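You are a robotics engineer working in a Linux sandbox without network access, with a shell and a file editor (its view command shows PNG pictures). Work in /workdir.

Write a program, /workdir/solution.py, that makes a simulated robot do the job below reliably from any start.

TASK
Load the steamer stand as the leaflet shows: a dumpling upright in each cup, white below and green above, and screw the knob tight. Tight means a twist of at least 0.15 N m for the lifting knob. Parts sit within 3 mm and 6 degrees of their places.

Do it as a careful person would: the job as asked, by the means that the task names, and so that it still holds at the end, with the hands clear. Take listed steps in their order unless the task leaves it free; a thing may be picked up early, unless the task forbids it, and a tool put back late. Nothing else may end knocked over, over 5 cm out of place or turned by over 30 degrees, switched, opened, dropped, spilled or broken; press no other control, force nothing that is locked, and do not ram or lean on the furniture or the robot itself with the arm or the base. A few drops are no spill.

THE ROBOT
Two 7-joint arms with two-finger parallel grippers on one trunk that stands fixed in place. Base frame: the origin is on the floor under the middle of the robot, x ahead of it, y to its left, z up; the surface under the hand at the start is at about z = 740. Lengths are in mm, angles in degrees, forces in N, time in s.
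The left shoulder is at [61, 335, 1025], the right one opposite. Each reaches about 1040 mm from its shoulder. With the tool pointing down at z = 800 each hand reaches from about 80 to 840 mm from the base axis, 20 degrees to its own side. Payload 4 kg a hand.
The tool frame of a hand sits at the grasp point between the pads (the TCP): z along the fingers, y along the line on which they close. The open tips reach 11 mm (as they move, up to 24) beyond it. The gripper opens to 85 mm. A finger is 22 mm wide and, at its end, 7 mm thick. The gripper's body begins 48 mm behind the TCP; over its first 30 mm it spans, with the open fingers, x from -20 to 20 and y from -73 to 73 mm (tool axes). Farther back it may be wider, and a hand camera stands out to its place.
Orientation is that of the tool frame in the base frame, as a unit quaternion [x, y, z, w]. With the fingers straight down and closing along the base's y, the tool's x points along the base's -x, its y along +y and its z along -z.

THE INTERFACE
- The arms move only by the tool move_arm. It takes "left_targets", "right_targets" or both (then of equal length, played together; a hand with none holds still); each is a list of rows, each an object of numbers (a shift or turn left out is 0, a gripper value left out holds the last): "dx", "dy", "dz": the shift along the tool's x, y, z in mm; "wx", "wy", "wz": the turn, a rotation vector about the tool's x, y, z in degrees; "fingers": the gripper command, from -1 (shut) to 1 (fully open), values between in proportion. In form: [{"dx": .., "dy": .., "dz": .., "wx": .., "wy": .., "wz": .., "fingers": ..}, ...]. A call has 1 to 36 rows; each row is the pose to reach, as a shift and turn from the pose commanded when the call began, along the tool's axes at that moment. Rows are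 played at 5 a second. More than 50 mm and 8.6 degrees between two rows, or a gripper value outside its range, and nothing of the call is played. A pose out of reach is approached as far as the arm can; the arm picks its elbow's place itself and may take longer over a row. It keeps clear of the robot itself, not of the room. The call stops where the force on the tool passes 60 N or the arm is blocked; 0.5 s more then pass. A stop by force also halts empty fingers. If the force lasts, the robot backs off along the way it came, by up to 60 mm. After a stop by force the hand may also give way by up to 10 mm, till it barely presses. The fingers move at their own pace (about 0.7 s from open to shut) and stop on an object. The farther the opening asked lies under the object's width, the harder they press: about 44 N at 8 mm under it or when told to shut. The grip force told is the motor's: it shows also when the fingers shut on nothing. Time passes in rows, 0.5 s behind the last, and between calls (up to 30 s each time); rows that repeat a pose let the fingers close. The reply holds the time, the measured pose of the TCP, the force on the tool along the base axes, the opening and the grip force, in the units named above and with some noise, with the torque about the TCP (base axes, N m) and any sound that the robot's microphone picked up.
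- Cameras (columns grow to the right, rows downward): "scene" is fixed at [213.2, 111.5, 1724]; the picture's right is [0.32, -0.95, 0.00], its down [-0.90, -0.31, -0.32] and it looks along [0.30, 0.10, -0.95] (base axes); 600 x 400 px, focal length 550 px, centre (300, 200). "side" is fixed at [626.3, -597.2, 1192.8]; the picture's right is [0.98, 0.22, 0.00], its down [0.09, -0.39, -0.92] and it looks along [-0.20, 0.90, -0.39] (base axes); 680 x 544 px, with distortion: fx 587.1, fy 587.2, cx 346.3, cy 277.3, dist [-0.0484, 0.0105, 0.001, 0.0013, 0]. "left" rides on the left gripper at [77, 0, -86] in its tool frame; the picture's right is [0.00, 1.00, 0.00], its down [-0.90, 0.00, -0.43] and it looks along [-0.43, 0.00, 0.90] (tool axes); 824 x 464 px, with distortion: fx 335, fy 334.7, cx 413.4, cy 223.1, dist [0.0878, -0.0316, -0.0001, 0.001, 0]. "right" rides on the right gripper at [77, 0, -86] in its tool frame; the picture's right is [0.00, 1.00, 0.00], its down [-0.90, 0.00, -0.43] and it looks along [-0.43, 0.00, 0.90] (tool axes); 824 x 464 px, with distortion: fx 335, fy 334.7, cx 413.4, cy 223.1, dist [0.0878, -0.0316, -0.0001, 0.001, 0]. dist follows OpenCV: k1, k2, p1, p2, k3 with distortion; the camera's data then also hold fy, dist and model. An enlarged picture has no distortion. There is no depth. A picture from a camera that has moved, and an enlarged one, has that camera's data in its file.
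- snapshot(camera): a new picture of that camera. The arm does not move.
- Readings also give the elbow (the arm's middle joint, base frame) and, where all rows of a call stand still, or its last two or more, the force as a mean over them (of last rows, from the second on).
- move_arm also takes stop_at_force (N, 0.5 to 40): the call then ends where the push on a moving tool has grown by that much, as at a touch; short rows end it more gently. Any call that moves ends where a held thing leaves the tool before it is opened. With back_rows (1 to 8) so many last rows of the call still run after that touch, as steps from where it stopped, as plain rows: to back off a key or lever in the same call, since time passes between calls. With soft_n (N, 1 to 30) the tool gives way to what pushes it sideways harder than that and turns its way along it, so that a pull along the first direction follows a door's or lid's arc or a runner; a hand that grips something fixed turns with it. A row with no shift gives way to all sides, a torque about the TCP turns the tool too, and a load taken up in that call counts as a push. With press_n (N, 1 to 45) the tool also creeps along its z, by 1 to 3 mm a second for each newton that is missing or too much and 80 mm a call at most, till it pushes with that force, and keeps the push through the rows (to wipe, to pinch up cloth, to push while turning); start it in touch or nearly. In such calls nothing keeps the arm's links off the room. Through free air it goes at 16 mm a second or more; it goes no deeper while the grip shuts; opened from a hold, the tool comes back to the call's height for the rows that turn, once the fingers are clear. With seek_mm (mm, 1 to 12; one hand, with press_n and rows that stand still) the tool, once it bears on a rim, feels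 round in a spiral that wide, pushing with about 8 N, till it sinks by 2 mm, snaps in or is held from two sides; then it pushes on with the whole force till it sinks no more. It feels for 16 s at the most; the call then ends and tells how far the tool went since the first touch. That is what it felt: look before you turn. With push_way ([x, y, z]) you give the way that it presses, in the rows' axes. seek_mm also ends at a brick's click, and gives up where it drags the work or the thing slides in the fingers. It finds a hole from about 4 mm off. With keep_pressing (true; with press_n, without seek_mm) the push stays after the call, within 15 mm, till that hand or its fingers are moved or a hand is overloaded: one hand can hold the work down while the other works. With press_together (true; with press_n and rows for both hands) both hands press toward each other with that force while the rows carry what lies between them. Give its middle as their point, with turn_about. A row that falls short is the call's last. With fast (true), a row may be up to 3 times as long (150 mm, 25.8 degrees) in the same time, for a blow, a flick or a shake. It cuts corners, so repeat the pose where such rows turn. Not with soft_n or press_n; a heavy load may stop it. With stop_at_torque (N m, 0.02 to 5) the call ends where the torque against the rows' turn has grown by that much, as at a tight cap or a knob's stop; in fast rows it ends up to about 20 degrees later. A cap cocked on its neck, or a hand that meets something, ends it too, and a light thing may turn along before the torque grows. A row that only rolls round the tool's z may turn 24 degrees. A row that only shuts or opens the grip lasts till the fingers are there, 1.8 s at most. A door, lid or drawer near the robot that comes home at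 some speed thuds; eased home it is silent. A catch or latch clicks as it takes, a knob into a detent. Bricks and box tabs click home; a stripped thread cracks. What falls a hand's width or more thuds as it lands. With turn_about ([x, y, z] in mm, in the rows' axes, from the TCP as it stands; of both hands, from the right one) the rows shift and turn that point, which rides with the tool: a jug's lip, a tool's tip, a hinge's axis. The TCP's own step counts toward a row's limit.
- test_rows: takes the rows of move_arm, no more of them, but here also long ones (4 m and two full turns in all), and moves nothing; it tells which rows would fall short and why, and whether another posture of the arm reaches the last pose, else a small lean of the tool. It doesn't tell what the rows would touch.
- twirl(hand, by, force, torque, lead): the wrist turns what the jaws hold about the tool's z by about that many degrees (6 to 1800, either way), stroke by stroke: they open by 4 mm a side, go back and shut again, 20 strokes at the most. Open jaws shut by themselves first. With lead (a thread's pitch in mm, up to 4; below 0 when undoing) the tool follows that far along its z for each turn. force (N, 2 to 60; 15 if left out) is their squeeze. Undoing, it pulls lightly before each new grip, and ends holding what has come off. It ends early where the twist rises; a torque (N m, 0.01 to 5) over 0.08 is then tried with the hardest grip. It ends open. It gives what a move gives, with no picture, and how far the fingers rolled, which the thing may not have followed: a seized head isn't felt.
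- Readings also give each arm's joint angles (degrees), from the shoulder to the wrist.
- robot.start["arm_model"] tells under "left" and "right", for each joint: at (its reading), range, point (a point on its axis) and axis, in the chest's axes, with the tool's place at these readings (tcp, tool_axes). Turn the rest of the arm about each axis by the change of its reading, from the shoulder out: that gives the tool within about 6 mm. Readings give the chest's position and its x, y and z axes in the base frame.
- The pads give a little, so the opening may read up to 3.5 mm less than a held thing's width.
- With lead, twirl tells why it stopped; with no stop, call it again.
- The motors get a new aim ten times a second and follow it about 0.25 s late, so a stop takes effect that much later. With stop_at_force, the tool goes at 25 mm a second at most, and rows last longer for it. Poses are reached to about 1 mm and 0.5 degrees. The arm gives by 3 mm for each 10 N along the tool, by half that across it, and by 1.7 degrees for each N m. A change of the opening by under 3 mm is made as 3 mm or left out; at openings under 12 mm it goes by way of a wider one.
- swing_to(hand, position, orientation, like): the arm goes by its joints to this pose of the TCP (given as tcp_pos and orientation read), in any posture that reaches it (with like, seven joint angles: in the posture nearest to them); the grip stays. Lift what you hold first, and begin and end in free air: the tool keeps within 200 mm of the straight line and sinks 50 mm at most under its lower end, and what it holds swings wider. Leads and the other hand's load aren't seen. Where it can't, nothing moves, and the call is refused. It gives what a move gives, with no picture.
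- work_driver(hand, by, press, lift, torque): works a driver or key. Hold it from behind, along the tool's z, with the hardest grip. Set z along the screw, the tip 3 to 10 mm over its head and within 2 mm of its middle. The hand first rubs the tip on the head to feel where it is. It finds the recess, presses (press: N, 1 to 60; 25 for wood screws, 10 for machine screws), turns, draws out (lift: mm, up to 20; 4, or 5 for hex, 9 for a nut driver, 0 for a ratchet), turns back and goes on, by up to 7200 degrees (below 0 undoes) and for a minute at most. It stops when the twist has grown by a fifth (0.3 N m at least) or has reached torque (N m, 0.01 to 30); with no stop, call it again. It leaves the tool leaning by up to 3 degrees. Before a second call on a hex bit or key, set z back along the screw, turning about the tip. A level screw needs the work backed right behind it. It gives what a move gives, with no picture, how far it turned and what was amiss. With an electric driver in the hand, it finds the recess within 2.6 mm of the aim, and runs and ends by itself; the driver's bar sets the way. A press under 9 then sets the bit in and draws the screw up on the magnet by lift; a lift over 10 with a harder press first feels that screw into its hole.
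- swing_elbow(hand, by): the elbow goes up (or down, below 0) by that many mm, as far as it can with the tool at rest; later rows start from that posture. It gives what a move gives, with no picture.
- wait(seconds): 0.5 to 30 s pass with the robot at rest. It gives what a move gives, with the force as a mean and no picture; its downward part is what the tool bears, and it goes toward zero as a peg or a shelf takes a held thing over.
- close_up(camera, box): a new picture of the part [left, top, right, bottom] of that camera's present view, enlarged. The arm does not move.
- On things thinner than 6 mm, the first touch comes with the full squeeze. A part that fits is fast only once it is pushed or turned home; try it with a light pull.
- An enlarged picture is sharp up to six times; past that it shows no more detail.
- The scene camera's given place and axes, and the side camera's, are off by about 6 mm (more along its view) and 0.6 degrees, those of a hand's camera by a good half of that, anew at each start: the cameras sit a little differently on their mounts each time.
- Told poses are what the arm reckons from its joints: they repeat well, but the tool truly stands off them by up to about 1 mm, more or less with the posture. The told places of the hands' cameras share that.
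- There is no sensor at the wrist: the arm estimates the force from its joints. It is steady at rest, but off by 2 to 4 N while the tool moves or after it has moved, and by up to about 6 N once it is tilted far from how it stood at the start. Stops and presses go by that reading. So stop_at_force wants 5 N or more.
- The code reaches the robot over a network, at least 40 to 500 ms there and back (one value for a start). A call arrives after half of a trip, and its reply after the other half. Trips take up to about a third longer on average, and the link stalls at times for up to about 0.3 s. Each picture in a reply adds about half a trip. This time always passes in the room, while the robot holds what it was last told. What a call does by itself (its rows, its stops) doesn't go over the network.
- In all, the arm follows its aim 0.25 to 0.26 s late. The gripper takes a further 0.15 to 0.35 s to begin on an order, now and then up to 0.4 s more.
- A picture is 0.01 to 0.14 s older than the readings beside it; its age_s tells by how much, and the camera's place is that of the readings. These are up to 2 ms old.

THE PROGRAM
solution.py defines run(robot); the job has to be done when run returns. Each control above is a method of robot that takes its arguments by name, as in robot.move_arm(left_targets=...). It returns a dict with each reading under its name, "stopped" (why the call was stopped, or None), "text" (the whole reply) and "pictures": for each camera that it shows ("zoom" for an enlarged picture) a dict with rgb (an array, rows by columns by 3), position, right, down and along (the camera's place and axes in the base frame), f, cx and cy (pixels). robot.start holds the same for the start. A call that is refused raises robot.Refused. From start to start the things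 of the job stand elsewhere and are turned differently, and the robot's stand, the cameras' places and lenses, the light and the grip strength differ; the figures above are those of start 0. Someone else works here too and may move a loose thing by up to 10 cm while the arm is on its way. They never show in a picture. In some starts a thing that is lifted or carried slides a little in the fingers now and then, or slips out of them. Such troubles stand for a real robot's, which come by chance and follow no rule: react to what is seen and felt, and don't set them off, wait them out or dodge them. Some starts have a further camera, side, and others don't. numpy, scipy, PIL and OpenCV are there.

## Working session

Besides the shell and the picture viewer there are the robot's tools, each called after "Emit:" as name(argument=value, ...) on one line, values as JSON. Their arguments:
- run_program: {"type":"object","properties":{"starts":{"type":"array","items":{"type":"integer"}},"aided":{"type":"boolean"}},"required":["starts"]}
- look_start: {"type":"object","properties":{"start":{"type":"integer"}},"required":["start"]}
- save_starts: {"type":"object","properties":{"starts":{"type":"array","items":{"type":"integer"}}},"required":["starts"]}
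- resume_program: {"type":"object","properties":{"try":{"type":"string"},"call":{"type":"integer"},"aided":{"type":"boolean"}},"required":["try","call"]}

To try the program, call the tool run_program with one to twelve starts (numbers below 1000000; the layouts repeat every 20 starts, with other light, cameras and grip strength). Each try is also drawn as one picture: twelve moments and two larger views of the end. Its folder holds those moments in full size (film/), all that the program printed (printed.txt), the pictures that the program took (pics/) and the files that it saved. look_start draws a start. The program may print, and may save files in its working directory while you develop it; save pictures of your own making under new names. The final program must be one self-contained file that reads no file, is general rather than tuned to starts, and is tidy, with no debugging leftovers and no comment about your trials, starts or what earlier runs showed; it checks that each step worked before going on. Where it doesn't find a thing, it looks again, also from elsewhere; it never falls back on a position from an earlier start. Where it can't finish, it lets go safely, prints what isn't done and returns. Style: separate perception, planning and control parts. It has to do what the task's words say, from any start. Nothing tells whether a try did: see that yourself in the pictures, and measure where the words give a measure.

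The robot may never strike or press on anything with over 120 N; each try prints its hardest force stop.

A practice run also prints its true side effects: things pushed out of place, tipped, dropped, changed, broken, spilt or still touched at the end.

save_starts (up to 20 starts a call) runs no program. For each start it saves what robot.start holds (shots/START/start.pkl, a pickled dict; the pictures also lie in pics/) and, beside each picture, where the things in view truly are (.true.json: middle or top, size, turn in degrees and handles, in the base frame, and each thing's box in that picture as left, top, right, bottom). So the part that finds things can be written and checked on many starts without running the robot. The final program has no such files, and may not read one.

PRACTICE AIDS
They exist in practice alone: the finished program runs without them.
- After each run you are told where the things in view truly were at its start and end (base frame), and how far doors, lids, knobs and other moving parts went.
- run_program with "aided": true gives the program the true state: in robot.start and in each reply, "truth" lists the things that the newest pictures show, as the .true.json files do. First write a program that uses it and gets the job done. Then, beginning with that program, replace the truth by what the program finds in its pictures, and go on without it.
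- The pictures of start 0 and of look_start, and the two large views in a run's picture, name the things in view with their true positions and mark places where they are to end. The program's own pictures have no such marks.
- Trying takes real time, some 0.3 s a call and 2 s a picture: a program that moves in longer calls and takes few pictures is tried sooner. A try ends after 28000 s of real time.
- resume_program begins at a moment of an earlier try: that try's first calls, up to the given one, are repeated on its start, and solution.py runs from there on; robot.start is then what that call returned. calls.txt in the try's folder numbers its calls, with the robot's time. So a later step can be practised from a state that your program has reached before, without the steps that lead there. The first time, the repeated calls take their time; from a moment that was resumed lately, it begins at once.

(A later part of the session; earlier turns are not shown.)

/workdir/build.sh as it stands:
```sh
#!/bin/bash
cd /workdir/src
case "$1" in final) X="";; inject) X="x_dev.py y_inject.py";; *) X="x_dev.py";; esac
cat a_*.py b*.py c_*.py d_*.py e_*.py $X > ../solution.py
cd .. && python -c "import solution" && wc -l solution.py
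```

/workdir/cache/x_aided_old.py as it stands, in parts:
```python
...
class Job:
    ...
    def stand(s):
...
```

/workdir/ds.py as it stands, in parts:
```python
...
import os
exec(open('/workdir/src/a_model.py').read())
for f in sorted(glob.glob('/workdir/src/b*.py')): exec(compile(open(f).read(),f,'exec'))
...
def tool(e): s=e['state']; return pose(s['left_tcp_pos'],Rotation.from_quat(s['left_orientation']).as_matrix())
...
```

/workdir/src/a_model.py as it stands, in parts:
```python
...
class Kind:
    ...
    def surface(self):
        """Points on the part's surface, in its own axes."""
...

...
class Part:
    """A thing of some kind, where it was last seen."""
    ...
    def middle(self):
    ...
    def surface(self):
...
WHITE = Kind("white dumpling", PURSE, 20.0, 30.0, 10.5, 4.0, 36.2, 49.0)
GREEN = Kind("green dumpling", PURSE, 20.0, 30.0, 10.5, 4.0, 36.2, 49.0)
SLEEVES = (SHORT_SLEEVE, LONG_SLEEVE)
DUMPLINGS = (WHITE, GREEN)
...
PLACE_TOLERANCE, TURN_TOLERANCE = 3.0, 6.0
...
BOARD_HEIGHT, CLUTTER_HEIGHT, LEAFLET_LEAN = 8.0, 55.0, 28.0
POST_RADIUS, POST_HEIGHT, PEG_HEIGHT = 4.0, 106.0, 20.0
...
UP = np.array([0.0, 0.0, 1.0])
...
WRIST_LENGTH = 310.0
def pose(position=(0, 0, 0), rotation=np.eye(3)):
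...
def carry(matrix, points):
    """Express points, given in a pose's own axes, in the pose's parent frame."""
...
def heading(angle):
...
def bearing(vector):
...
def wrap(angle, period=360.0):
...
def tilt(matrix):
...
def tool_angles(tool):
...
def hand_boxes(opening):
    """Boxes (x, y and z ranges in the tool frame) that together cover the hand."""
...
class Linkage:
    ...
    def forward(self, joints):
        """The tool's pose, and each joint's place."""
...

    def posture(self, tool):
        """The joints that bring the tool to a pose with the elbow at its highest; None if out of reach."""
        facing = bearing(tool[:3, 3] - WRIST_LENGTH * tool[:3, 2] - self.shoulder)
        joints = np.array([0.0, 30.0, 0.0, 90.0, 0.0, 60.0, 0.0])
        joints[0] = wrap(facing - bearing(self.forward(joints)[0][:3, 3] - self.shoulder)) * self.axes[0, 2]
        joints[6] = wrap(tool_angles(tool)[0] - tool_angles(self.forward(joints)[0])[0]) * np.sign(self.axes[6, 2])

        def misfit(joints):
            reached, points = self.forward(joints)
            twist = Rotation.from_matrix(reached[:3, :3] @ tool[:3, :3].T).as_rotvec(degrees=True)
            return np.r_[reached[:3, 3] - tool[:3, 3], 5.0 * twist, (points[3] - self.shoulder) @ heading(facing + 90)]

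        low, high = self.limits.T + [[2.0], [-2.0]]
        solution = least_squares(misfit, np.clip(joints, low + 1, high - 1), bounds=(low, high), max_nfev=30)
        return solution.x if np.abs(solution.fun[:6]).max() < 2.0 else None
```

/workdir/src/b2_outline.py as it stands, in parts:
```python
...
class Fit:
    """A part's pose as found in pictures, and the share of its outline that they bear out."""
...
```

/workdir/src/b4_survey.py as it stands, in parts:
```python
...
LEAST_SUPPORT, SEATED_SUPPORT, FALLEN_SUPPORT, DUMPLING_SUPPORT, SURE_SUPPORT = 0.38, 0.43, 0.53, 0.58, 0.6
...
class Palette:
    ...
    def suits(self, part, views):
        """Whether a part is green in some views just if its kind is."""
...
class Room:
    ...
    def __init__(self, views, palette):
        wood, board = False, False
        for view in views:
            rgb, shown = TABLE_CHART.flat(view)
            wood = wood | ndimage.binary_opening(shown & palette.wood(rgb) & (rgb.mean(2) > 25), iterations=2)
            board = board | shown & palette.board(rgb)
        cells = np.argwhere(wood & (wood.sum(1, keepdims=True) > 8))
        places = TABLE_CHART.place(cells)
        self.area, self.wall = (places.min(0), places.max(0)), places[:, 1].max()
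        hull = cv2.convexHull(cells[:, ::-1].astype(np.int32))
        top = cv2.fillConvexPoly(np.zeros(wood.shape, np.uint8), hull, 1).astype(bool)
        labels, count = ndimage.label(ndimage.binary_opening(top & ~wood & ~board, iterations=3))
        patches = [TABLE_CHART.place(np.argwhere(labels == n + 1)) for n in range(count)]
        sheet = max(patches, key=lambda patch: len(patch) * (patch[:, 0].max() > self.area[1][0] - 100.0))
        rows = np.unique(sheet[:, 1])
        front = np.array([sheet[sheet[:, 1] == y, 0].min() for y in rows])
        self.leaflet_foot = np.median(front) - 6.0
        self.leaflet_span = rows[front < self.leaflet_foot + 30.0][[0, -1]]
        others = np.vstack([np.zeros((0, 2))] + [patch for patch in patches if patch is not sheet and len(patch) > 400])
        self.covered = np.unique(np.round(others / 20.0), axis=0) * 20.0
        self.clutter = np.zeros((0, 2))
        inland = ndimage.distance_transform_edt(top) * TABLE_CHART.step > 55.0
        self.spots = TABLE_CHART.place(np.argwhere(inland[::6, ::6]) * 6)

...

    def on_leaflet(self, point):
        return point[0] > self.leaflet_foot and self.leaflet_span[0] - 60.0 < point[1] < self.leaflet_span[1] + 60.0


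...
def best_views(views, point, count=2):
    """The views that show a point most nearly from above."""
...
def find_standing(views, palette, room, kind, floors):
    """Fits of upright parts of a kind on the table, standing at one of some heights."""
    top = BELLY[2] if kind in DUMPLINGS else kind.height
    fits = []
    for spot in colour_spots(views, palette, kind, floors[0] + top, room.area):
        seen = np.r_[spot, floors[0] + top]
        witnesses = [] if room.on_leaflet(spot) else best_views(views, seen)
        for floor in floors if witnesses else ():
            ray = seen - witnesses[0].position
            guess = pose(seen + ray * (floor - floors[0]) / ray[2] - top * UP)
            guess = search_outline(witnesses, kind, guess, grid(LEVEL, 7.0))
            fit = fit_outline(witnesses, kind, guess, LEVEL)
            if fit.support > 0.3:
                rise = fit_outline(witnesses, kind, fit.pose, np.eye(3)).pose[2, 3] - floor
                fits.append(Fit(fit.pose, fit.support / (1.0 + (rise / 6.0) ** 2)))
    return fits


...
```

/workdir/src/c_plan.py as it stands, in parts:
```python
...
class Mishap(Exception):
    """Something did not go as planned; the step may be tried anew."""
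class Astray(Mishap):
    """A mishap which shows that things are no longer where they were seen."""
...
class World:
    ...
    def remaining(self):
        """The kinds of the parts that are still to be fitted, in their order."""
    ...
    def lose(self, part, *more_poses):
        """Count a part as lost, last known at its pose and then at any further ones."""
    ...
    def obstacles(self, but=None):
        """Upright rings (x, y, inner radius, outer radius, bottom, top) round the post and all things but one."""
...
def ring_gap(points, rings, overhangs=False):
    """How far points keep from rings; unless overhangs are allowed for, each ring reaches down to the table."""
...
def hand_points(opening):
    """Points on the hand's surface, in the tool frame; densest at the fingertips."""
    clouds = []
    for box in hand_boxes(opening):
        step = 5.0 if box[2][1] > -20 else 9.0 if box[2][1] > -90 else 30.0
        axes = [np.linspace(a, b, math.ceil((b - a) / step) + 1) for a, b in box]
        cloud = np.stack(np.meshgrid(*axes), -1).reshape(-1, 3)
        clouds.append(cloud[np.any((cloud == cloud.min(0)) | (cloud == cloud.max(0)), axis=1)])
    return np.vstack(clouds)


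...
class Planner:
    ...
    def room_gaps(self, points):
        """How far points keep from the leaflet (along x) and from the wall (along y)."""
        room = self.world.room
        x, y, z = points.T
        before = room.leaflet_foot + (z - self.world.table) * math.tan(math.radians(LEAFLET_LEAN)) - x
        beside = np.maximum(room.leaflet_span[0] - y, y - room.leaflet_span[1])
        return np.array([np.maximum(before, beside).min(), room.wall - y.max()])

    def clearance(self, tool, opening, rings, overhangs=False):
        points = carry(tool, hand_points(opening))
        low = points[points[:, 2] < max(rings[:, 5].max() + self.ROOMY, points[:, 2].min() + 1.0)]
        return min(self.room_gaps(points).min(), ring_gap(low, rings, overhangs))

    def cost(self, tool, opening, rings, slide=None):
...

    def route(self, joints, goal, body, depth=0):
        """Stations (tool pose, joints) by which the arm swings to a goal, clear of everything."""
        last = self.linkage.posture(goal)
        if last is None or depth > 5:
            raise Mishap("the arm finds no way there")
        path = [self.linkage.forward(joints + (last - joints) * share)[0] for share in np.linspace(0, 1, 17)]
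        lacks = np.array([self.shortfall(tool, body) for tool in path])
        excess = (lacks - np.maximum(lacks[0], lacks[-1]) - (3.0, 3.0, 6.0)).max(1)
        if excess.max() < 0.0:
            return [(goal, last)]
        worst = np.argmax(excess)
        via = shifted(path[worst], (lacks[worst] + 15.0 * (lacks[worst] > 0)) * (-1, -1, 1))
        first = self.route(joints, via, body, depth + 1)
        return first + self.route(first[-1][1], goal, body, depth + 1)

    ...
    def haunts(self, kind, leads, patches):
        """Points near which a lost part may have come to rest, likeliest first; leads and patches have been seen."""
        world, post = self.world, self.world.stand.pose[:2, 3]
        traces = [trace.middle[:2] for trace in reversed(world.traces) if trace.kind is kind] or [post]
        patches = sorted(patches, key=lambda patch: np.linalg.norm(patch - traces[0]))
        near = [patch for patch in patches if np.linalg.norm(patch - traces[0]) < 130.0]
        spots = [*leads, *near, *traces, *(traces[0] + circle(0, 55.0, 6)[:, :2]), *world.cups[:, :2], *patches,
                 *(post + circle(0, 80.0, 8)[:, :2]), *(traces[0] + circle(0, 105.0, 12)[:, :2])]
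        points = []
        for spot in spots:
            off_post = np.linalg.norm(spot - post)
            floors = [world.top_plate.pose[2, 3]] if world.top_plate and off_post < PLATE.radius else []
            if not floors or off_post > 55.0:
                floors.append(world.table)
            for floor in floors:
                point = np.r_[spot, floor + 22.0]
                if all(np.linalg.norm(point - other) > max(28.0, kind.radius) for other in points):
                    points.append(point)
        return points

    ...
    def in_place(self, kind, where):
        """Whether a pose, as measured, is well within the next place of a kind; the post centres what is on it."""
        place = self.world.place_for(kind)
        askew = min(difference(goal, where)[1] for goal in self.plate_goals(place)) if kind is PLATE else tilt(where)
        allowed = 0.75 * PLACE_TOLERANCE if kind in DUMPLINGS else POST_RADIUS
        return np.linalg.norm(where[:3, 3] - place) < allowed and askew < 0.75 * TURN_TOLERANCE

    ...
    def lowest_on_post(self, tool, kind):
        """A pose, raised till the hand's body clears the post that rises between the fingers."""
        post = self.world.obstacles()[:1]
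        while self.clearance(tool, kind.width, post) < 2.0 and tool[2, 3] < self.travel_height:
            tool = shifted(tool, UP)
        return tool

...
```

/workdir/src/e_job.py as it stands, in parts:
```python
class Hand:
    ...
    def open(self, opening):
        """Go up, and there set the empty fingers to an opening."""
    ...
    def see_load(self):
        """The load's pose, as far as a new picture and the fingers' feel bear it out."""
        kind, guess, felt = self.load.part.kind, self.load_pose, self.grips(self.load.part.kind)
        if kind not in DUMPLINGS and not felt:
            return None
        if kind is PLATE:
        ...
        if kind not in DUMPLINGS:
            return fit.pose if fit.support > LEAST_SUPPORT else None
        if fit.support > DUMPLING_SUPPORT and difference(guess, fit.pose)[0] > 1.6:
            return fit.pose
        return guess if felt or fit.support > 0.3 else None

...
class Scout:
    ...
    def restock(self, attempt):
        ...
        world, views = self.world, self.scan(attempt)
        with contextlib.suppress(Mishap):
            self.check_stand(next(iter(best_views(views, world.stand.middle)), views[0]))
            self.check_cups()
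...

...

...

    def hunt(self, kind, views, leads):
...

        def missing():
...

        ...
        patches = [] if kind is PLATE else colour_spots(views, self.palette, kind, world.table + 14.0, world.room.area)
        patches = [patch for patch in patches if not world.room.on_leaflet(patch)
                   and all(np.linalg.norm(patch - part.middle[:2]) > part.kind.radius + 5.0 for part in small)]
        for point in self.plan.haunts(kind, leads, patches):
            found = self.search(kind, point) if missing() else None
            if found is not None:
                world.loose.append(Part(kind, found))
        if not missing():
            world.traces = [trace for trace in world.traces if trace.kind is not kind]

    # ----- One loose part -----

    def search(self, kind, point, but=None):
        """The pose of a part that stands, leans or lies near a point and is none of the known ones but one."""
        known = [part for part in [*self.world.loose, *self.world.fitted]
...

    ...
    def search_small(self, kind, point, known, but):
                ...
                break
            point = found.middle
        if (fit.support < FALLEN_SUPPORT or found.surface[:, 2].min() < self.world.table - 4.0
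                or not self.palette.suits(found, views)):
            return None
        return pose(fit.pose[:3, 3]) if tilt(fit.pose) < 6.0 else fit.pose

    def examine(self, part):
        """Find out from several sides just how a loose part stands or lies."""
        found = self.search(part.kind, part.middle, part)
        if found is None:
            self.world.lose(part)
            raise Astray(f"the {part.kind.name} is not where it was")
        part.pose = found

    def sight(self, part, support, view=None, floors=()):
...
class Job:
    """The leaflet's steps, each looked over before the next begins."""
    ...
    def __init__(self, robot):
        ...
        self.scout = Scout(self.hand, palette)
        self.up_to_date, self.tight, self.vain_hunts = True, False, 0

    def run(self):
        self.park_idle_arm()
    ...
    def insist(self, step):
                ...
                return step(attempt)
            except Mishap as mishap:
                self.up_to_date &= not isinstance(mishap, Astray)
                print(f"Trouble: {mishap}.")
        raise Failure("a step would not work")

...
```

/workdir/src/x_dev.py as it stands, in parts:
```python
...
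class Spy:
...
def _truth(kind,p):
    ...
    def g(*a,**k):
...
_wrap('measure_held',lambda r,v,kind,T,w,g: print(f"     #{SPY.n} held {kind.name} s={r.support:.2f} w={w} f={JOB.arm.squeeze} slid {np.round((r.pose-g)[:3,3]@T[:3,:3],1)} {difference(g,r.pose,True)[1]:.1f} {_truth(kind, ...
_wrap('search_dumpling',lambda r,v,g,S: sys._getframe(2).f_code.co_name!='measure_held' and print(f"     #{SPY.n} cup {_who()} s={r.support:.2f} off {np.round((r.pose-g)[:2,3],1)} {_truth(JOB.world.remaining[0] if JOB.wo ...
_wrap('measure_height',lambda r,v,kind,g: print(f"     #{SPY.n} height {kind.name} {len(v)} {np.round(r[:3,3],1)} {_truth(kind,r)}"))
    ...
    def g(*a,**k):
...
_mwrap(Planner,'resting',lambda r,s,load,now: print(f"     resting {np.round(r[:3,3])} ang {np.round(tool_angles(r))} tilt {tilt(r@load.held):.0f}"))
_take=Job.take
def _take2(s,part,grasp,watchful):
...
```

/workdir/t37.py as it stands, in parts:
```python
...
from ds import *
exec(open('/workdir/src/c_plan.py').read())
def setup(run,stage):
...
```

```bash
cd /workdir; python - <<'E'
import re
def sub(f,a,b,n=1):
    s=open('src/'+f).read(); assert s.count(a)>=1,(f,a); assert n==0 or s.count(a)==n,(f,a,s.count(a)); open('src/'+f,'w').write(s.replace(a,b))
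# --- posture near given joints
sub('a_model.py','''    def posture(self, tool):
        """The joints that bring the tool to a pose with the elbow at its highest; None if out of reach."""
        facing = bearing(tool[:3, 3] - WRIST_LENGTH * tool[:3, 2] - self.shoulder)
        joints = np.array([0.0, 30.0, 0.0, 90.0, 0.0, 60.0, 0.0])
        joints[0] = wrap(facing - bearing(self.forward(joints)[0][:3, 3] - self.shoulder)) * self.axes[0, 2]
        joints[6] = wrap(tool_angles(tool)[0] - tool_angles(self.forward(joints)[0])[0]) * np.sign(self.axes[6, 2])

        def misfit(joints):
            reached, points = self.forward(joints)
            twist = Rotation.from_matrix(reached[:3, :3] @ tool[:3, :3].T).as_rotvec(degrees=True)
            return np.r_[reached[:3, 3] - tool[:3, 3], 5.0 * twist, (points[3] - self.shoulder) @ heading(facing + 90)]

        low, high = self.limits.T + [[2.0], [-2.0]]
        solution = least_squares(misfit, np.clip(joints, low + 1, high - 1), bounds=(low, high), max_nfev=30)
''','''    def posture(self, tool, near=None):
        """The joints for a tool pose, near given ones or else with the elbow at its highest; None if out of reach."""
        facing = bearing(tool[:3, 3] - WRIST_LENGTH * tool[:3, 2] - self.shoulder)
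        guess = np.array([0.0, 30.0, 0.0, 90.0, 0.0, 60.0, 0.0])
        guess[0] = wrap(facing - bearing(self.forward(guess)[0][:3, 3] - self.shoulder)) * self.axes[0, 2]
        guess[6] = wrap(tool_angles(tool)[0] - tool_angles(self.forward(guess)[0])[0]) * np.sign(self.axes[6, 2])

        def misfit(joints):
            reached, points = self.forward(joints)
            twist = Rotation.from_matrix(reached[:3, :3] @ tool[:3, :3].T).as_rotvec(degrees=True)
            elbow = (points[3] - self.shoulder) @ heading(facing + 90.0) if near is None else 0.1 * (joints - near)
            return np.r_[reached[:3, 3] - tool[:3, 3], 5.0 * twist, elbow]

        low, high = self.limits.T + [[2.0], [-2.0]]
        guess = np.clip(guess if near is None else near, low + 1.0, high - 1.0)
        solution = least_squares(misfit, guess, bounds=(low, high), max_nfev=30)
''')
sub('c_plan.py','''    def route(self, joints, goal, body, depth=0):
        """Stations (tool pose, joints) by which the arm swings to a goal, clear of everything."""
        last = self.linkage.posture(goal)
        if last is None or depth > 5:
            raise Mishap("the arm finds no way there")
        path = [self.linkage.forward(joints + (last - joints) * share)[0] for share in np.linspace(0, 1, 17)]
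''','''    def route(self, joints, goal, body, near=None, depth=0):
        """Stations (tool pose, joints) by which the arm swings to a goal, clear of everything."""
        last = self.linkage.posture(goal, near)
        if last is None or depth > 5:
            raise Mishap("the arm finds no way there")
        postures = np.linspace(joints, last, 17)
        path = [self.linkage.forward(posture)[0] for posture in postures]
''')
sub('c_plan.py','''        first = self.route(joints, via, body, depth + 1)
        return first + self.route(first[-1][1], goal, body, depth + 1)''','''        first = self.route(joints, via, body, postures[worst], depth + 1)
        return first + self.route(first[-1][1], goal, body, last, depth + 1)''')
# --- leaflet: keep before its plane everywhere
sub('c_plan.py','''        """How far points keep from the leaflet (along x) and from the wall (along y)."""
        room = self.world.room
        x, y, z = points.T
        before = room.leaflet_foot + (z - self.world.table) * math.tan(math.radians(LEAFLET_LEAN)) - x
        beside = np.maximum(room.leaflet_span[0] - y, y - room.leaflet_span[1])
        return np.array([np.maximum(before, beside).min(), room.wall - y.max()])

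    def clearance(self, tool, opening, rings, overhangs=False):
        points = carry(tool, hand_points(opening))
        low = points[points[:, 2] < max(rings[:, 5].max() + self.ROOMY, points[:, 2].min() + 1.0)]
        return min(self.room_gaps(points).min(), ring_gap(low, rings, overhangs))
''','''        """How far points keep from the leaflet's plane (along x) and from the wall (along y)."""
        room = self.world.room
        x, y, z = points.T
        before = room.leaflet_foot + (z - self.world.table) * math.tan(math.radians(LEAFLET_LEAN)) - x
        return np.array([before.min(), room.wall - y.max()])

    def post_gap(self, tool, opening):
        """How far the hand keeps from the post, which is thin enough to pass between the hand's points."""
        post = carry(np.linalg.inv(tool) @ self.world.stand.pose, np.arange(POST_HEIGHT, 0.0, -4.0)[:, None] * UP)
        boxes = np.array(hand_boxes(opening))
        outside = np.maximum(boxes[..., 0] - post[:, None], post[:, None] - boxes[..., 1])
        across = np.linalg.norm(np.maximum(outside, 0.0), axis=2) + np.minimum(outside.max(2), 0.0)
        return across[:, boxes[:, 2, 1] < -70.0].min() - POST_RADIUS

    def clearance(self, tool, opening, rings, overhangs=False):
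        points = carry(tool, hand_points(opening))
        low = points[points[:, 2] < max(rings[:, 5].max() + self.ROOMY, points[:, 2].min() + 1.0)]
        return min(self.room_gaps(points).min(), self.post_gap(tool, opening), ring_gap(low, rings, overhangs))
''')
sub('c_plan.py',"step = 5.0 if box[2][1] > -20 else 9.0 if box[2][1] > -90 else 30.0","step = 5.0 if box[2][1] > -20 else 9.0 if box[2][1] > -90 else 15.0 if box[2][1] > -150 else 30.0")
sub('c_plan.py',"and askew < 0.75 * TURN_TOLERANCE","and askew < 0.6 * TURN_TOLERANCE")
sub('b4_survey.py','''        rows = np.unique(sheet[:, 1])
        front = np.array([sheet[sheet[:, 1] == y, 0].min() for y in rows])
        self.leaflet_foot = np.median(front) - 6.0
        self.leaflet_span = rows[front < self.leaflet_foot + 30.0][[0, -1]]
''','''        self.leaflet_foot = np.median([sheet[sheet[:, 1] == y, 0].min() for y in np.unique(sheet[:, 1])]) - 6.0
''')
sub('b4_survey.py','''    def on_leaflet(self, point):
        return point[0] > self.leaflet_foot and self.leaflet_span[0] - 60.0 < point[1] < self.leaflet_span[1] + 60.0
''','''    def open_at(self, point):
        """Whether a part may be looked for at a point: before the leaflet and off the clutter."""
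        return point[0] < self.leaflet_foot and np.all(np.linalg.norm(self.clutter - point[:2], axis=1) > 20.0)
''')
sub('b4_survey.py',"witnesses = [] if room.on_leaflet(spot) else best_views(views, seen)","witnesses = best_views(views, seen) if room.open_at(spot) else []")
# --- hunt
sub('e_job.py','''        patches = [patch for patch in patches if not world.room.on_leaflet(patch)
                   and all(np.linalg.norm(patch - part.middle[:2]) > part.kind.radius + 5.0 for part in small)]
        for point in self.plan.haunts(kind, leads, patches):
            found = self.search(kind, point) if missing() else None
            if found is not None:
                world.loose.append(Part(kind, found))
        if not missing():
''','''        patches = [patch for patch in patches
                   if all(np.linalg.norm(patch - part.middle[:2]) > part.kind.radius + 5.0 for part in small)]
        doubtful = []
        for point in self.plan.haunts(kind, leads, patches):
            fit = self.search(kind, point) if missing() else None
            if fit is not None and fit.support > FALLEN_SUPPORT:
                world.loose.append(Part(kind, fit.pose))
            elif fit is not None:
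                doubtful.append(fit)
        if doubtful and all(part.kind is not kind for part in world.loose):
            world.loose.append(Part(kind, max(doubtful, key=lambda fit: fit.support).pose))
        elif not missing():
''')
sub('e_job.py','''        """The pose of a part that stands, leans or lies near a point and is none of the known ones but one."""''','''        """The fit of a part that stands, leans or lies near a point and is none of the known ones but one."""''')
sub('e_job.py','''                        return fit.pose
        return None

    def search_small''','''                        return Fit(fit.pose, 1.0)
        return None

    def search_small''')
sub('e_job.py','''        if (fit.support < FALLEN_SUPPORT or found.surface[:, 2].min() < self.world.table - 4.0
                or not self.palette.suits(found, views)):
            return None
        return pose(fit.pose[:3, 3]) if tilt(fit.pose) < 6.0 else fit.pose
''','''        least = SEATED_SUPPORT if kind in SLEEVES and len(views) > 2 else FALLEN_SUPPORT
        if (fit.support < least or found.surface[:, 2].min() < self.world.table - 4.0
                or not self.palette.suits(found, views)):
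            return None
        return Fit(pose(fit.pose[:3, 3]), fit.support) if tilt(fit.pose) < 6.0 else fit
''')
sub('e_job.py','''        found = self.search(part.kind, part.middle, part)
        if found is None:
            self.world.lose(part)
            raise Astray(f"the {part.kind.name} is not where it was")
        part.pose = found
''','''        fit = self.search(part.kind, part.middle, part)
        if fit is None:
            self.world.lose(part)
            raise Astray(f"the {part.kind.name} is not where it was")
        part.pose = fit.pose
''')
sub('c_plan.py','''        for spot in spots:
            off_post''','''        for spot in filter(world.room.open_at, spots):
            off_post''')
sub('x_dev.py',"_truth(JOB.world.remaining[0] if JOB.world.remaining[0] in DUMPLINGS else WHITE,r.pose)","_truth(GREEN if g[2,3]>JOB.world.table+60 else WHITE,r.pose)")
E
python t39.py | head -8; cat src/b1_view.py | sed -n 1,209p
```

```text
[459. 503. 890.] [-90.  56.  -0.] [0. 0. 0.] [  12.56159117   40.03097216    1.38663337  114.22002274   63.6291498    63.50660502 -151.32478835] 609.0
[[421.0, 522.0, 923.0], [420.0, 529.0, 955.0]]
[[423.0, 481.0, 922.0], [420.0, 389.0, 955.0]]
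[[449.0, 470.0, 915.0], [438.0, 420.0, 921.0], [420.0, 249.0, 955.0]]
[[466.0, 448.0, 914.0], [468.0, 369.0, 920.0], [420.0, 109.0, 955.0]]
[[507.0, 321.0, 920.0], [420.0, -31.0, 955.0]]
[459. 503. 890.] [-90.  56.  -0.] [0. 0. 0.]
[481. 449. 871.] [-120.   46.  -21.] [ 0.  0. 24.]

# =============================================================================
# Perception
# =============================================================================


class View:
    """A picture of the hand camera, with the geometry to measure in it."""

    def __init__(self, picture, tool, opening, mount_error):
        axes = np.array([picture["right"], picture["down"], picture["along"]], float).T
        self.told = pose(picture["position"], Rotation.from_matrix(axes).as_matrix())
        self.mount_error = mount_error
        self.focal = np.array([picture["f"], picture.get("fy", picture["f"])], float)
        self.centre = np.array([picture["cx"], picture["cy"]], float)
        self.distortion = np.asarray(picture.get("dist", np.zeros(5)), float)
        self.rgb = picture["rgb"].astype(np.float32)
        self.free = self._free_of_hand(tool, opening)

    @property
    def pose(self):
        return self.told @ self.mount_error

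    @property
    def position(self):
        return self.pose[:3, 3]

    def project(self, points, camera=None):
        """Pixels of points; those outside the lens's field land far off the picture."""
        camera = self.pose if camera is None else camera
        local = (points - camera[:3, 3]) @ camera[:3, :3]
        depth = np.maximum(local[..., 2], 1e-3)
        x, y = local[..., 0] / depth, local[..., 1] / depth
        k1, k2, p1, p2, k3 = self.distortion
        r2 = np.minimum(x * x + y * y, 2.4)
        gain = 1 + r2 * (k1 + r2 * (k2 + r2 * k3))
        bent = np.stack([x * gain + 2 * p1 * x * y + p2 * (r2 + 2 * x * x),
                         y * gain + p1 * (r2 + 2 * y * y) + 2 * p2 * x * y], -1)
        return np.clip(bent * self.focal + self.centre, -9e3, 9e3)

    def scale(self, point):
        """Pixels to the millimetre at a point."""
        return self.focal[0] / max((point - self.position) @ self.pose[:3, 2], 20.0)

    def smoothed(self, point, blur):
        """The picture, blurred by so many millimetres as measured at a point."""
        return cv2.GaussianBlur(self.rgb, (0, 0), max(blur * self.scale(point), 0.6))

    @staticmethod
    def sample(image, pixels, border=cv2.BORDER_REPLICATE):
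        grid = pixels.astype(np.float32).reshape(-1, pixels.shape[-2], 2)
        values = cv2.remap(image, grid, None, cv2.INTER_LINEAR, borderMode=border)
        return values.reshape(pixels.shape[:-1] + image.shape[2:])

    def shows(self, pixels):
        return self.sample(self.free, pixels, cv2.BORDER_CONSTANT) > 0.99

    def _free_of_hand(self, tool, opening):
        free = np.ones(self.rgb.shape[:2], np.float32)
        for box in hand_boxes(opening):
            if box[2][1] > -70:
                axes = [np.linspace(low - 0.5, high + 0.5, 5) for low, high in box]
                points = carry(tool, np.stack(np.meshgrid(*axes), -1).reshape(-1, 3))
                ahead = (points - self.position) @ self.pose[:3, 2] > 15.0
                hull = cv2.convexHull(self.project(points[ahead]).round().astype(np.int32))
                cv2.fillConvexPoly(free, hull, 0.0)
        return free


class Chart:
    """A regular grid on a plane, on which pictures can be laid out flat."""

    def __init__(self, plane, low, high, step):
        self.plane, self.low, self.step = plane, np.asarray(low, float), step
        x, y = (np.arange(a, b, step) for a, b in zip(low, high))
        self.points = carry(plane, np.stack(np.meshgrid(x, y, 0.0), -1)[:, :, 0])

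    def flat(self, view):
        """A view's colours on the grid, and where it shows the grid."""
        pixels = view.project(self.points)
        image = view.smoothed(self.points.mean((0, 1)), self.step / 2.5)
        return view.sample(image, pixels), view.shows(pixels)

    def place(self, cells):
        """Plane coordinates of (row, column) cells."""
        return self.low + self.step * np.asarray(cells, float)[..., ::-1]


def peaks(image, spacing, least):
    """(Row, column) of an image's local maxima, strongest first."""
    cells = np.argwhere((image >= ndimage.maximum_filter(image, spacing)) & (image > least))
    return cells[np.argsort(-image[tuple(cells.T)])]


def nudged(where, change):
    """A pose shifted and turned along its own axes."""
    return where @ pose(change[:3], turn(change[3:]))


# ----- Plates, by the pattern of their vents ---------------------------------

def dark_spots(view, chart):
    """Plane coordinates of what looks like vents on a chart."""
    rgb, shown = chart.flat(view)
    grey = rgb.mean(2)
    size = int(5.5 / chart.step) | 1
    ground = cv2.morphologyEx(grey, cv2.MORPH_CLOSE, cv2.getStructuringElement(cv2.MORPH_ELLIPSE, (size, size)))
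    depth = cv2.GaussianBlur((ground - grey) / (ground + 20.0), (0, 0), 0.8 / chart.step)
    cells = peaks(depth * ndimage.binary_erosion(shown, iterations=size // 2), size, 0.13)[:400]
    if not len(cells):
        return np.zeros((0, 2))
    angles = np.radians(np.arange(0, 360, 30))
    around = cells[:, None] + 3.6 / chart.step * np.stack([np.sin(angles), np.cos(angles)], -1)
    lone = View.sample(depth, around[..., ::-1]).max(1) < 0.6 * depth[tuple(cells.T)]
    offsets = np.argwhere(np.ones((size, size))) - size // 2
    patches = cells[lone, None] + offsets
    weights = depth[patches[..., 0], patches[..., 1]]
    weights = np.maximum(weights - 0.5 * weights.max(1, keepdims=True), 0.0)
    return chart.place((patches * weights[..., None]).sum(1) / weights.sum(1)[:, None])


def vent_groups(spots):
    """Each six spots that form a triangle of vents: their indices, and the plate's pose in the spots' plane."""
    tree, groups = KDTree(spots), []
    for apex, near in zip(spots, tree.query_ball_point(spots, 14.0)):
        for a, b in itertools.permutations(spots[near] - apex, 2):
            if a[0] * b[1] - a[1] * b[0] > 60.0 and np.linalg.norm(a - b) > np.linalg.norm([a, b], axis=1).max():
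                gaps, members = tree.query(apex + [0 * a, a, b, 2 * a, a + b, 2 * b])
                if gaps.max() < 2.0:
                    middle = pose(np.r_[spots[members].mean(0), 0.0], turn(bearing(a + b) * UP))
                    groups.append((members, middle @ pose(-VENTS[:6].mean(0))))
    return groups


def fit_vents(view, plate, vents, pixels):
    """A plate's pose, refined in all six ways so that some of its vents fall on some pixels."""
    def misfit(change):
        where = nudged(plate, change)
        errors = (view.project(carry(where, vents)) - pixels).ravel() / view.scale(where[:3, 3])
        return np.r_[errors, 0.02 * change[3:5]]

    return nudged(plate, least_squares(misfit, np.zeros(6), loss="soft_l1", f_scale=0.15, max_nfev=40).x)


def match_vents(view, plate, pixels, gate):
    """The vents of a plate that fall near one of some pixels, and those pixels."""
    gaps, nearest = KDTree(pixels).query(view.project(carry(plate, VENTS)))
    matched = gaps < gate * view.scale(plate[:3, 3])
    return VENTS[matched], pixels[nearest[matched]]


def spot_pixels(view, chart, spots):
    return view.project(carry(chart.plane, np.c_[spots, np.zeros(len(spots))]))


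def vent_sightings(view, plate):
    """The vents that a view shows where a plate's pose puts them, and their pixels."""
    chart = Chart(plate @ pose(FLOOR_HEIGHT * UP), (-88, -88), (88, 88), 0.4)
    return match_vents(view, plate, spot_pixels(view, chart, dark_spots(view, chart)), 1.2)


def plates_on(view, chart):
    """Poses of the plates whose floors lie about in a chart's plane; best seen first."""
    spots = dark_spots(view, chart)
    pixels, groups, options = spot_pixels(view, chart, spots), vent_groups(spots), []
    for members, seed in groups:
        vents, seen = [VENTS[:6]], [pixels[members]]
        for others, other in groups:
            angle = bearing(other[:3, 0]) - bearing(seed[:3, 0])
            quarter = round(angle / 90.0) % 4
            if quarter and apart(seed, other) < 45.0 and abs(wrap(angle, 90.0)) < 25.0:
                vents.append(VENTS[6 * quarter:6 * quarter + 6])
                seen.append(pixels[others])
        plate = fit_vents(view, chart.plane @ seed, np.vstack(vents), np.vstack(seen))
        for gate in (3.0, 1.5):
            plate = fit_vents(view, plate, *match_vents(view, plate, pixels, gate))
        options.append((len(match_vents(view, plate, pixels, 0.8)[0]), plate))
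    plates = []
    for count, plate in sorted(options, key=lambda option: -option[0]):
        if count >= 10 and all(apart(plate, other) > 30.0 for other in plates):
            plates.append(plate)
    return [fit_vents(view, plate, *vent_sightings(view, plate)) for plate in plates]


def find_plate(view, expected, reach):
    """A plate within some reach of an expected pose, turned as nearly like it as its symmetry allows."""
    half = PLATE.radius + reach + 15.0
    chart = Chart(expected @ pose(FLOOR_HEIGHT * UP), (-half, -half), (half, half), 0.6)
    for plate in plates_on(view, chart):
        if difference(expected, plate)[0] < reach:
            return min((plate @ pose(rotation=turn(quarter * UP)) for quarter in (0, 90, 180, 270)),
                       key=lambda turned: difference(expected, turned)[1])
    return None


def calibrate(sightings):
    """The hand camera's error on its mount and a level plate's pose, from (camera, plate) poses as told and seen."""
    def models(values):
        return nudged(np.eye(4), values[:6]), pose(values[6:9], turn(values[9] * UP))

    def misfit(values):
        error, plate = models(values)
        gaps = [np.linalg.inv(plate) @ camera @ error @ np.linalg.inv(camera) @ seen for camera, seen in sightings]
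        twists = Rotation.from_matrix([gap[:3, :3] for gap in gaps]).as_rotvec(degrees=True)
        return np.r_[np.ravel([gap[:3, 3] for gap in gaps]), 2.5 * twists.ravel(), 0.08 * values[:3], values[3:6]]

    first = sightings[0][1]
    solution = least_squares(misfit, np.r_[np.zeros(6), first[:3, 3], bearing(first[:3, 0])])
    return *models(solution.x), float(np.abs(solution.fun).max())
```

```bash
cd /workdir; cat > ed.py <<'E'
def sub(f,a,b,n=1):
    s=open('/workdir/src/'+f).read(); assert s.count(a)>=1,(f,a); assert n==0 or s.count(a)==n,(f,a,s.count(a)); open('/workdir/src/'+f,'w').write(s.replace(a,b))
E
python - <<'E'
from ed import sub
sub('c_plan.py','''        across = np.linalg.norm(np.maximum(outside, 0.0), axis=2) + np.minimum(outside.max(2), 0.0)
        return across[:, boxes[:, 2, 1] < -70.0].min() - POST_RADIUS
''','''        return (np.linalg.norm(np.maximum(outside, 0.0), axis=2) + np.minimum(outside.max(2), 0.0)).min() - POST_RADIUS
''')
sub('c_plan.py','''        post = carry(np.linalg.inv(tool) @ self.world.stand.pose, np.arange(POST_HEIGHT, 0.0, -4.0)[:, None] * UP)
''','''        axis = np.arange(POST_HEIGHT - POST_RADIUS, 0.0, -POST_RADIUS)[:, None] * UP
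        post = carry(np.linalg.inv(tool) @ self.world.stand.pose, axis)
''')
sub('c_plan.py','''        post = self.world.obstacles()[:1]
        while self.clearance(tool, kind.width, post) < 2.0 and tool[2, 3] < self.travel_height:
''','''        while self.post_gap(tool, kind.width) < 1.5 and tool[2, 3] < self.travel_height:
''')
sub('e_job.py','''        self.up_to_date, self.tight, self.vain_hunts = True, False, 0
''','''        self.up_to_date, self.tight, self.vain_hunts = True, False, 0
        self.troubles = (Mishap, robot.Refused, *UNREADABLE_PICTURE)
''')
sub('e_job.py','''            except Mishap as mishap:
                self.up_to_date &= not isinstance(mishap, Astray)
                print(f"Trouble: {mishap}.")
''','''            except self.troubles as trouble:
                self.up_to_date &= not isinstance(trouble, Astray)
                print(f"Trouble: {trouble}.")
''')
sub('e_job.py','''            with contextlib.suppress(Mishap):
                if self.hand.load is not None:''','''            with contextlib.suppress(*self.troubles):
                if self.hand.load is not None:''')
sub('b1_view.py','''

class View:''','''
UNREADABLE_PICTURE = (ValueError, IndexError, cv2.error)  # raised where a picture shows nothing to measure


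class View:''')
sub('x_dev.py','''_take=Job.take''','''_insist=Job.insist
def _insist2(s,step):
    def st(a):
        try: return step(a)
        except (Mishap,Failure): raise
        except Exception: traceback.print_exc(file=sys.stdout); raise
    return _insist(s,st)
Job.insist=_insist2
_take=Job.take''')
E
./build.sh; head -12 src/b1_view.py; python t37.py | cut -c1-170 | head -44
```

```text
2208 solution.py

# =============================================================================
# Perception
# =============================================================================

UNREADABLE_PICTURE = (ValueError, IndexError, cv2.error)  # raised where a picture shows nothing to measure


class View:
    """A picture of the hand camera, with the geometry to measure in it."""

    def __init__(self, picture, tool, opening, mount_error):
027_start12 short sleeve proper [165.   0.   0.] 11.7 True 0.04 spots [(352, 54, 45), (478, 36, 41), (352, 288, 25), (352, 144, 23)]
     [417. 282. 750.] take [-165.  -37.] w 20 gap 0.8 False put [339.  47. 763.] [-150.   52.] tilt 1 gap 16 t 0.3 0.3
     [431. 218. 750.] take [149.  15.] w 20 gap -0.2 False put [354.  56. 769.] [45. 10.] tilt 95 gap 34 t 0.3 0.7
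     [446. 184. 750.] take [-179.  -15.] w 20 gap 3.7 False put [350.  52. 769.] [ 45. -10.] tilt 85 gap 27 t 0.3 0.7
027_start12 white dumpling proper [120. -10.   0.] 12.8 True 0.17 spots [(352, 378, 92), (424, 396, 83), (352, 54, 35), (352, 306, 34)]
     [631. 468. 755.] take [-142.   49.] w 33 gap 2.8 False put [355. 367. 771.] [-60.  46.] tilt 128 gap 53 t 0.5 0.7
     [596. 437. 755.] take [-120.   15.] w 33 gap 12.5 False put [427. 395. 777.] [-75.  12.] tilt 128 gap 44 t 0.5 0.6
     [550. 472. 755.] take [130. -30.] w 32 gap 14.4 False put [347.  59. 775.] [-15. -26.] tilt 128 gap 41 t 0.5 0.6
027_start12 long sleeve proper [180.   0.   0.] 9.8 True 0.25 spots [(352, 378, 102), (424, 396, 93), (352, 54, 45), (352, 306, 44)]
     [413. 157. 750.] take [143.  15.] w 35 gap -2.2 False put [352.  54. 766.] [120.   0.] tilt 90 gap 16 t 0.6 0.7
     [392. 209. 750.] take [179.   0.] w 20 gap 13.5 False put [352. 307. 767.] [75.  4.] tilt 86 gap 54 t 0.3 0.6
     [389. 210. 750.] take [ 49. -42.] w 20 gap 4.8 False put [352. 292. 770.] [-90.  48.] tilt 180 gap 25 t 0.3 0.3
027_start12 green dumpling proper [120.   0.   0.] 14.1 True 0.05 spots [(352, -180, 173), (352, -108, 166), (406, -54, 109), (424, -162, 99)]
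     [526.  39. 755.] take [112.   0.] w 36 gap 13.5 False put [463.  -3. 777.] [135.  -2.] tilt 128 gap 55 t 0.6 0.5
     [604.  22. 755.] take [-129.   15.] w 31 gap 11.0 False put [469.   2. 776.] [30. 22.] tilt 128 gap 16 t 0.6 0.5
     [543.  32. 755.] take [116.   0.] w 36 gap 13.5 False put [463.  -3. 777.] [135.  -2.] tilt 128 gap 55 t 0.6 0.5
027_start12 knob proper [30.  0.  0.] 16.0 True 0.05 spots [(352, -180, 177), (352, -108, 170), (406, -54, 113), (424, -162, 103)]
     [404. 158. 754.] take [141.   0.] w 32 gap 5.6 False put [446.  14. 773.] [135.   6.] tilt 85 gap 19 t 0.3 0.5
     [448. 100. 754.] take [-159.   30.] w 32 gap 2.3 True put [452.  -8. 772.] [45. 24.] tilt 85 gap 17 t 0.3 0.5
     [447. 148. 754.] take [162.  15.] w 32 gap -2.0 False put [444.  16. 772.] [135.  20.] tilt 84 gap 18 t 0.2 0.5
027_start13 short sleeve proper [45. 10.  0.] 11.6 True 0.12 spots [(388, 270, 39), (370, 72, 34), (388, -162, 26), (262, -144, 21)]
     [278. 260. 750.] take [-161.  -37.] w 20 gap 9.0 False put [316. 255. 763.] [-90.  52.] tilt 1 gap 9 t 0.2 0.3
     [284. 243. 750.] take [-147.  -37.] w 20 gap 9.0 False put [366.  58. 763.] [-105.   52.] tilt 1 gap 6 t 0.2 0.3
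     [259. 250. 750.] take [-118.  -37.] w 20 gap 8.7 False put [366.  58. 763.] [-105.   52.] tilt 179 gap 6 t 0.2 0.3
027_start13 white dumpling proper [90.  0.  0.] 19.0 True 0.05 spots [(334, 360, 86), (334, 432, 44), (352, 288, 42), (406, 414, 16)]
     [510. 429. 755.] take [-139.   15.] w 31 gap 11.9 False put [334. 363. 777.] [-30.  -2.] tilt 128 gap 68 t 0.5 0.7
     [467. 421. 755.] take [139.   0.] w 36 gap 11.1 False put [335. 364. 777.] [60.  2.] tilt 128 gap 63 t 0.5 0.7
     [520. 428. 755.] take [-165.   15.] w 36 gap 10.7 False put [335. 360. 776.] [-90.  12.] tilt 127 gap 77 t 0.5 0.8
027_start13 long sleeve proper [135.   0.   0.] 14.0 True 0.14 spots [(334, 360, 96), (334, 432, 54), (352, 288, 52), (406, 414, 26)]
     [249. 126. 750.] take [178.   0.] w 20 gap 8.3 False put [336. 368. 767.] [75.  4.] tilt 86 gap 56 t 0.3 0.7
     [220. 165. 750.] take [ 93. -30.] w 20 gap 9.7 False put [342. 419. 768.] [-60.  56.] tilt 4 gap 25 t 0.2 0.4
     [237. 144. 750.] take [103. -15.] w 20 gap 8.4 False put [335. 429. 768.] [105. -10.] tilt 85 gap 44 t 0.3 0.7
027_start13 green dumpling proper [120.   0.   0.] 16.5 True 0.05 spots [(334, -54, 86), (334, 360, 86), (262, -54, 83), (370, 18, 50)]
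     [513.  15. 755.] take [125.   0.] w 36 gap 4.7 False put [338. -52. 777.] [15.  2.] tilt 128 gap 99 t 0.5 0.7
     [435.  26. 755.] take [84.  0.] w 36 gap 13.5 False put [335. -58. 777.] [105.  -2.] tilt 128 gap 61 t 0.6 0.8
     [448.  34. 755.] take [140. -30.] w 36 gap 13.7 False put [354.   8. 768.] [-150.   56.] tilt 46 gap 65 t 1.1 0.3
027_start13 knob proper [150.   0.   0.] 16.3 True 0.04 spots [(334, -54, 90), (334, 360, 90), (262, -54, 87), (370, 18, 54)]
     [278.  72. 754.] take [ 41. -37.] w 32 gap 19.7 False put [331. -43. 795.] [105.  42.] tilt 0 gap 45 t 0.1 0.3
     [276.  72. 754.] take [ 96. -37.] w 53 gap 23.5 False put [258. -46. 768.] [120.  26.] tilt 85 gap 99 t 0.1 0.7
     [230.  89. 754.] take [154. -37.] w 32 gap 5.2 False put [331. -43. 795.] [105.  42.] tilt 0 gap 45 t 0.1 0.3
027_start14 short sleeve proper [60. 20.  0.] 11.5 True 0.16 spots [(262, -72, 63), (388, -72, 59), (370, 360, 33), (370, 180, 21)]
     [276. 315. 750.] take [-156.  -42.] w 20 gap -2.8 False put [378. -62. 764.] [135.  48.] tilt 0 gap 15 t 0.2 0.2
     [233. 348. 750.] take [168. -30.] w 20 gap 7.2 False put [247. -72. 762.] [180.  56.] tilt 4 gap 48 t 0.2 0.3
     [262. 376. 750.] take [-93. -30.] w 20 gap 7.0 False put [247. -72. 762.] [180.  56.] tilt 4 gap 48 t 0.2 0.3
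```

Emit:
run_program(starts=[40,41,42,43,44,45,46,47,48,49,50,51], aided=true)

```text
start 40: the program ran to its end; ended at 996 s after 451 calls; force stops 0; side effects: none; picture: runs/032_start40/film.png
truly, at the start (base frame, mm): steamer stand middle [522.0, 164.0, 793.0], turned -86.0 degrees; short sleeve middle [408.0, 216.0, 758.0], turned -101.0 degrees; steamer plate middle [427.0, 378.0, 751.0], turned -93.0 degrees; white potato dumpling middle [581.0, 454.0, 763.0], turned -92.0 degrees; white potato dumpling middle [580.0, 398.0, 763.0], turned -55.0 degrees; white potato dumpling middle [578.0, 342.0, 763.0], turned -18.0 degrees; white potato dumpling middle [576.0, 286.0, 763.0], turned 19.0 degrees; long sleeve middle [396.0, 159.0, 765.0], turned -101.0 degrees; steamer plate middle [425.0, -53.0, 751.0], turned -93.0 degrees; green potato dumpling middle [584.0, 59.0, 763.0], turned -90.0 degrees; green potato dumpling middle [584.0, 3.0, 763.0], turned -53.0 degrees; green potato dumpling middle [584.0, -53.0, 763.0], turned -16.0 degrees; green potato dumpling middle [584.0, -109.0, 763.0], turned 21.0 degrees; lifting knob middle [385.0, 102.0, 773.0], turned -101.0 degrees; white dumpling board middle [579.0, 370.0, 744.0], turned -92.0 degrees; peg board middle [396.0, 159.0, 750.0], turned -101.0 degrees
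truly, at the end (base frame, mm): steamer stand middle [522.0, 164.0, 793.0], turned -86.0 degrees; short sleeve middle [522.0, 165.0, 762.0], turned -110.0 degrees; steamer plate middle [522.0, 164.0, 783.0], turned -90.0 degrees; white potato dumpling middle [487.0, 199.0, 790.0], turned -77.0 degrees; white potato dumpling middle [555.0, 130.0, 790.0], turned -156.0 degrees; white potato dumpling middle [487.0, 131.0, 790.0], turned -31.0 degrees; white potato dumpling middle [555.0, 199.0, 790.0], turned 3.0 degrees; long sleeve middle [522.0, 165.0, 802.0], turned -146.0 degrees; steamer plate middle [522.0, 165.0, 830.0], turned -90.0 degrees; green potato dumpling middle [555.0, 200.0, 837.0], turned 15.0 degrees; green potato dumpling middle [487.0, 131.0, 837.0], turned 55.0 degrees; green potato dumpling middle [555.0, 130.0, 837.0], turned 0.0 degrees; green potato dumpling middle [488.0, 199.0, 837.0], turned 22.0 degrees; lifting knob middle [522.0, 164.0, 857.0], turned -151.0 degrees; peg board middle [398.0, 159.0, 750.0], turned -100.0 degrees; steamer stand leaflet middle [739.0, 164.0, 873.0], turned -88.0 degrees
                                                                                                                                                                                                                                                                                                                                                                                                                                                                                                                                                                                                                                                                                                                                                                                                                                                                                                                                                                                                                                                                                                                                                                                                                                                                                               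                                                                                                                                                                                                                                                                                                                                                                                                                                                                                                                                                                                                                                                                                                                                                                                                                                                                                                                                                                                                                                                                                                                                                                                                                                                                                                   .

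start 41: the program ran to its end; ended at 875 s after 412 calls; force stops 0; side effects: none; picture: runs/032_start41/film.png
truly, at the start (base frame, mm): steamer stand middle [502.0, 265.0, 793.0], turned -92.0 degrees; short sleeve middle [352.0, 309.0, 758.0], turned -83.0 degrees; steamer plate middle [443.0, 500.0, 751.0], turned -87.0 degrees; white potato dumpling middle [584.0, 539.0, 763.0], turned -90.0 degrees; white potato dumpling middle [584.0, 483.0, 763.0], turned -53.0 degrees; white potato dumpling middle [584.0, 427.0, 763.0], turned -16.0 degrees; white potato dumpling middle [584.0, 371.0, 763.0], turned 21.0 degrees; long sleeve middle [359.0, 252.0, 765.0], turned -83.0 degrees; steamer plate middle [422.0, 54.0, 751.0], turned -86.0 degrees; green potato dumpling middle [584.0, 159.0, 763.0], turned -90.0 degrees; green potato dumpling middle [584.0, 103.0, 763.0], turned -53.0 degrees; green potato dumpling middle [584.0, 47.0, 763.0], turned -16.0 degrees; green potato dumpling middle [584.0, -9.0, 763.0], turned 21.0 degrees; lifting knob middle [366.0, 194.0, 773.0], turned -83.0 degrees; three well tin middle [410.0, -165.0, 764.0], turned -90.0 degrees; green dumpling board middle [584.0, 75.0, 744.0], turned -90.0 degrees
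truly, at the end (base frame, mm): steamer stand middle [502.0, 266.0, 793.0], turned -93.0 degrees; short sleeve middle [502.0, 266.0, 762.0], turned -116.0 degrees; steamer plate middle [503.0, 266.0, 783.0], turned -91.0 degrees; white potato dumpling middle [470.0, 300.0, 790.0], turned -46.0 degrees; white potato dumpling middle [535.0, 230.0, 790.0], turned -158.0 degrees; white potato dumpling middle [468.0, 233.0, 790.0], turned -31.0 degrees; white potato dumpling middle [538.0, 299.0, 790.0], turned 4.0 degrees; long sleeve middle [503.0, 266.0, 802.0], turned -84.0 degrees; steamer plate middle [502.0, 266.0, 830.0], turned -92.0 degrees; green potato dumpling middle [537.0, 299.0, 837.0], turned 14.0 degrees; green potato dumpling middle [467.0, 233.0, 837.0], turned 51.0 degrees; green potato dumpling middle [534.0, 230.0, 837.0], turned -1.0 degrees; green potato dumpling middle [468.0, 300.0, 837.0], turned 4.0 degrees; lifting knob middle [502.0, 266.0, 857.0], turned -109.0 degrees; peg board middle [359.0, 252.0, 750.0], turned -83.0 degrees; white dumpling board middle [584.0, 455.0, 744.0], turned -90.0 degrees
                                                                                                                                                                                                                                                                                                                                                                                                                                                                                                                                                                                                                                                                                                                                                                                                                                                                                                                                                                                                                                                                                                                                                                                                                                                                                                  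                                                                                                                                                                                                                                                                                                                                                                                                                                                                                                                                                                                                                                                                                                                                                                                                                                                                                                                                                                                                                                                                                                                                                                                                                                                                                                .

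start 42: the program ran to its end; ended at 872 s after 399 calls; force stops 0; side effects: none; picture: runs/032_start42/film.png
truly, at the start (base frame, mm): steamer stand middle [443.0, 217.0, 793.0], turned -90.0 degrees; short sleeve middle [281.0, 288.0, 758.0], turned -80.0 degrees; steamer plate middle [311.0, 441.0, 751.0], turned -86.0 degrees; white potato dumpling middle [464.0, 494.0, 763.0], turned -89.0 degrees; white potato dumpling middle [465.0, 438.0, 763.0], turned -52.0 degrees; white potato dumpling middle [466.0, 382.0, 763.0], turned -15.0 degrees; white potato dumpling middle [466.0, 326.0, 763.0], turned 22.0 degrees; long sleeve middle [291.0, 231.0, 765.0], turned -80.0 degrees; steamer plate middle [312.0, 21.0, 751.0], turned -96.0 degrees; green potato dumpling middle [469.0, 83.0, 763.0], turned -90.0 degrees; green potato dumpling middle [469.0, 27.0, 763.0], turned -53.0 degrees; green potato dumpling middle [469.0, -29.0, 763.0], turned -16.0 degrees; green potato dumpling middle [469.0, -85.0, 763.0], turned 21.0 degrees; lifting knob middle [301.0, 174.0, 773.0], turned -80.0 degrees; green dumpling board middle [469.0, -1.0, 744.0], turned -90.0 degrees; white dumpling board middle [465.0, 410.0, 744.0], turned -89.0 degrees
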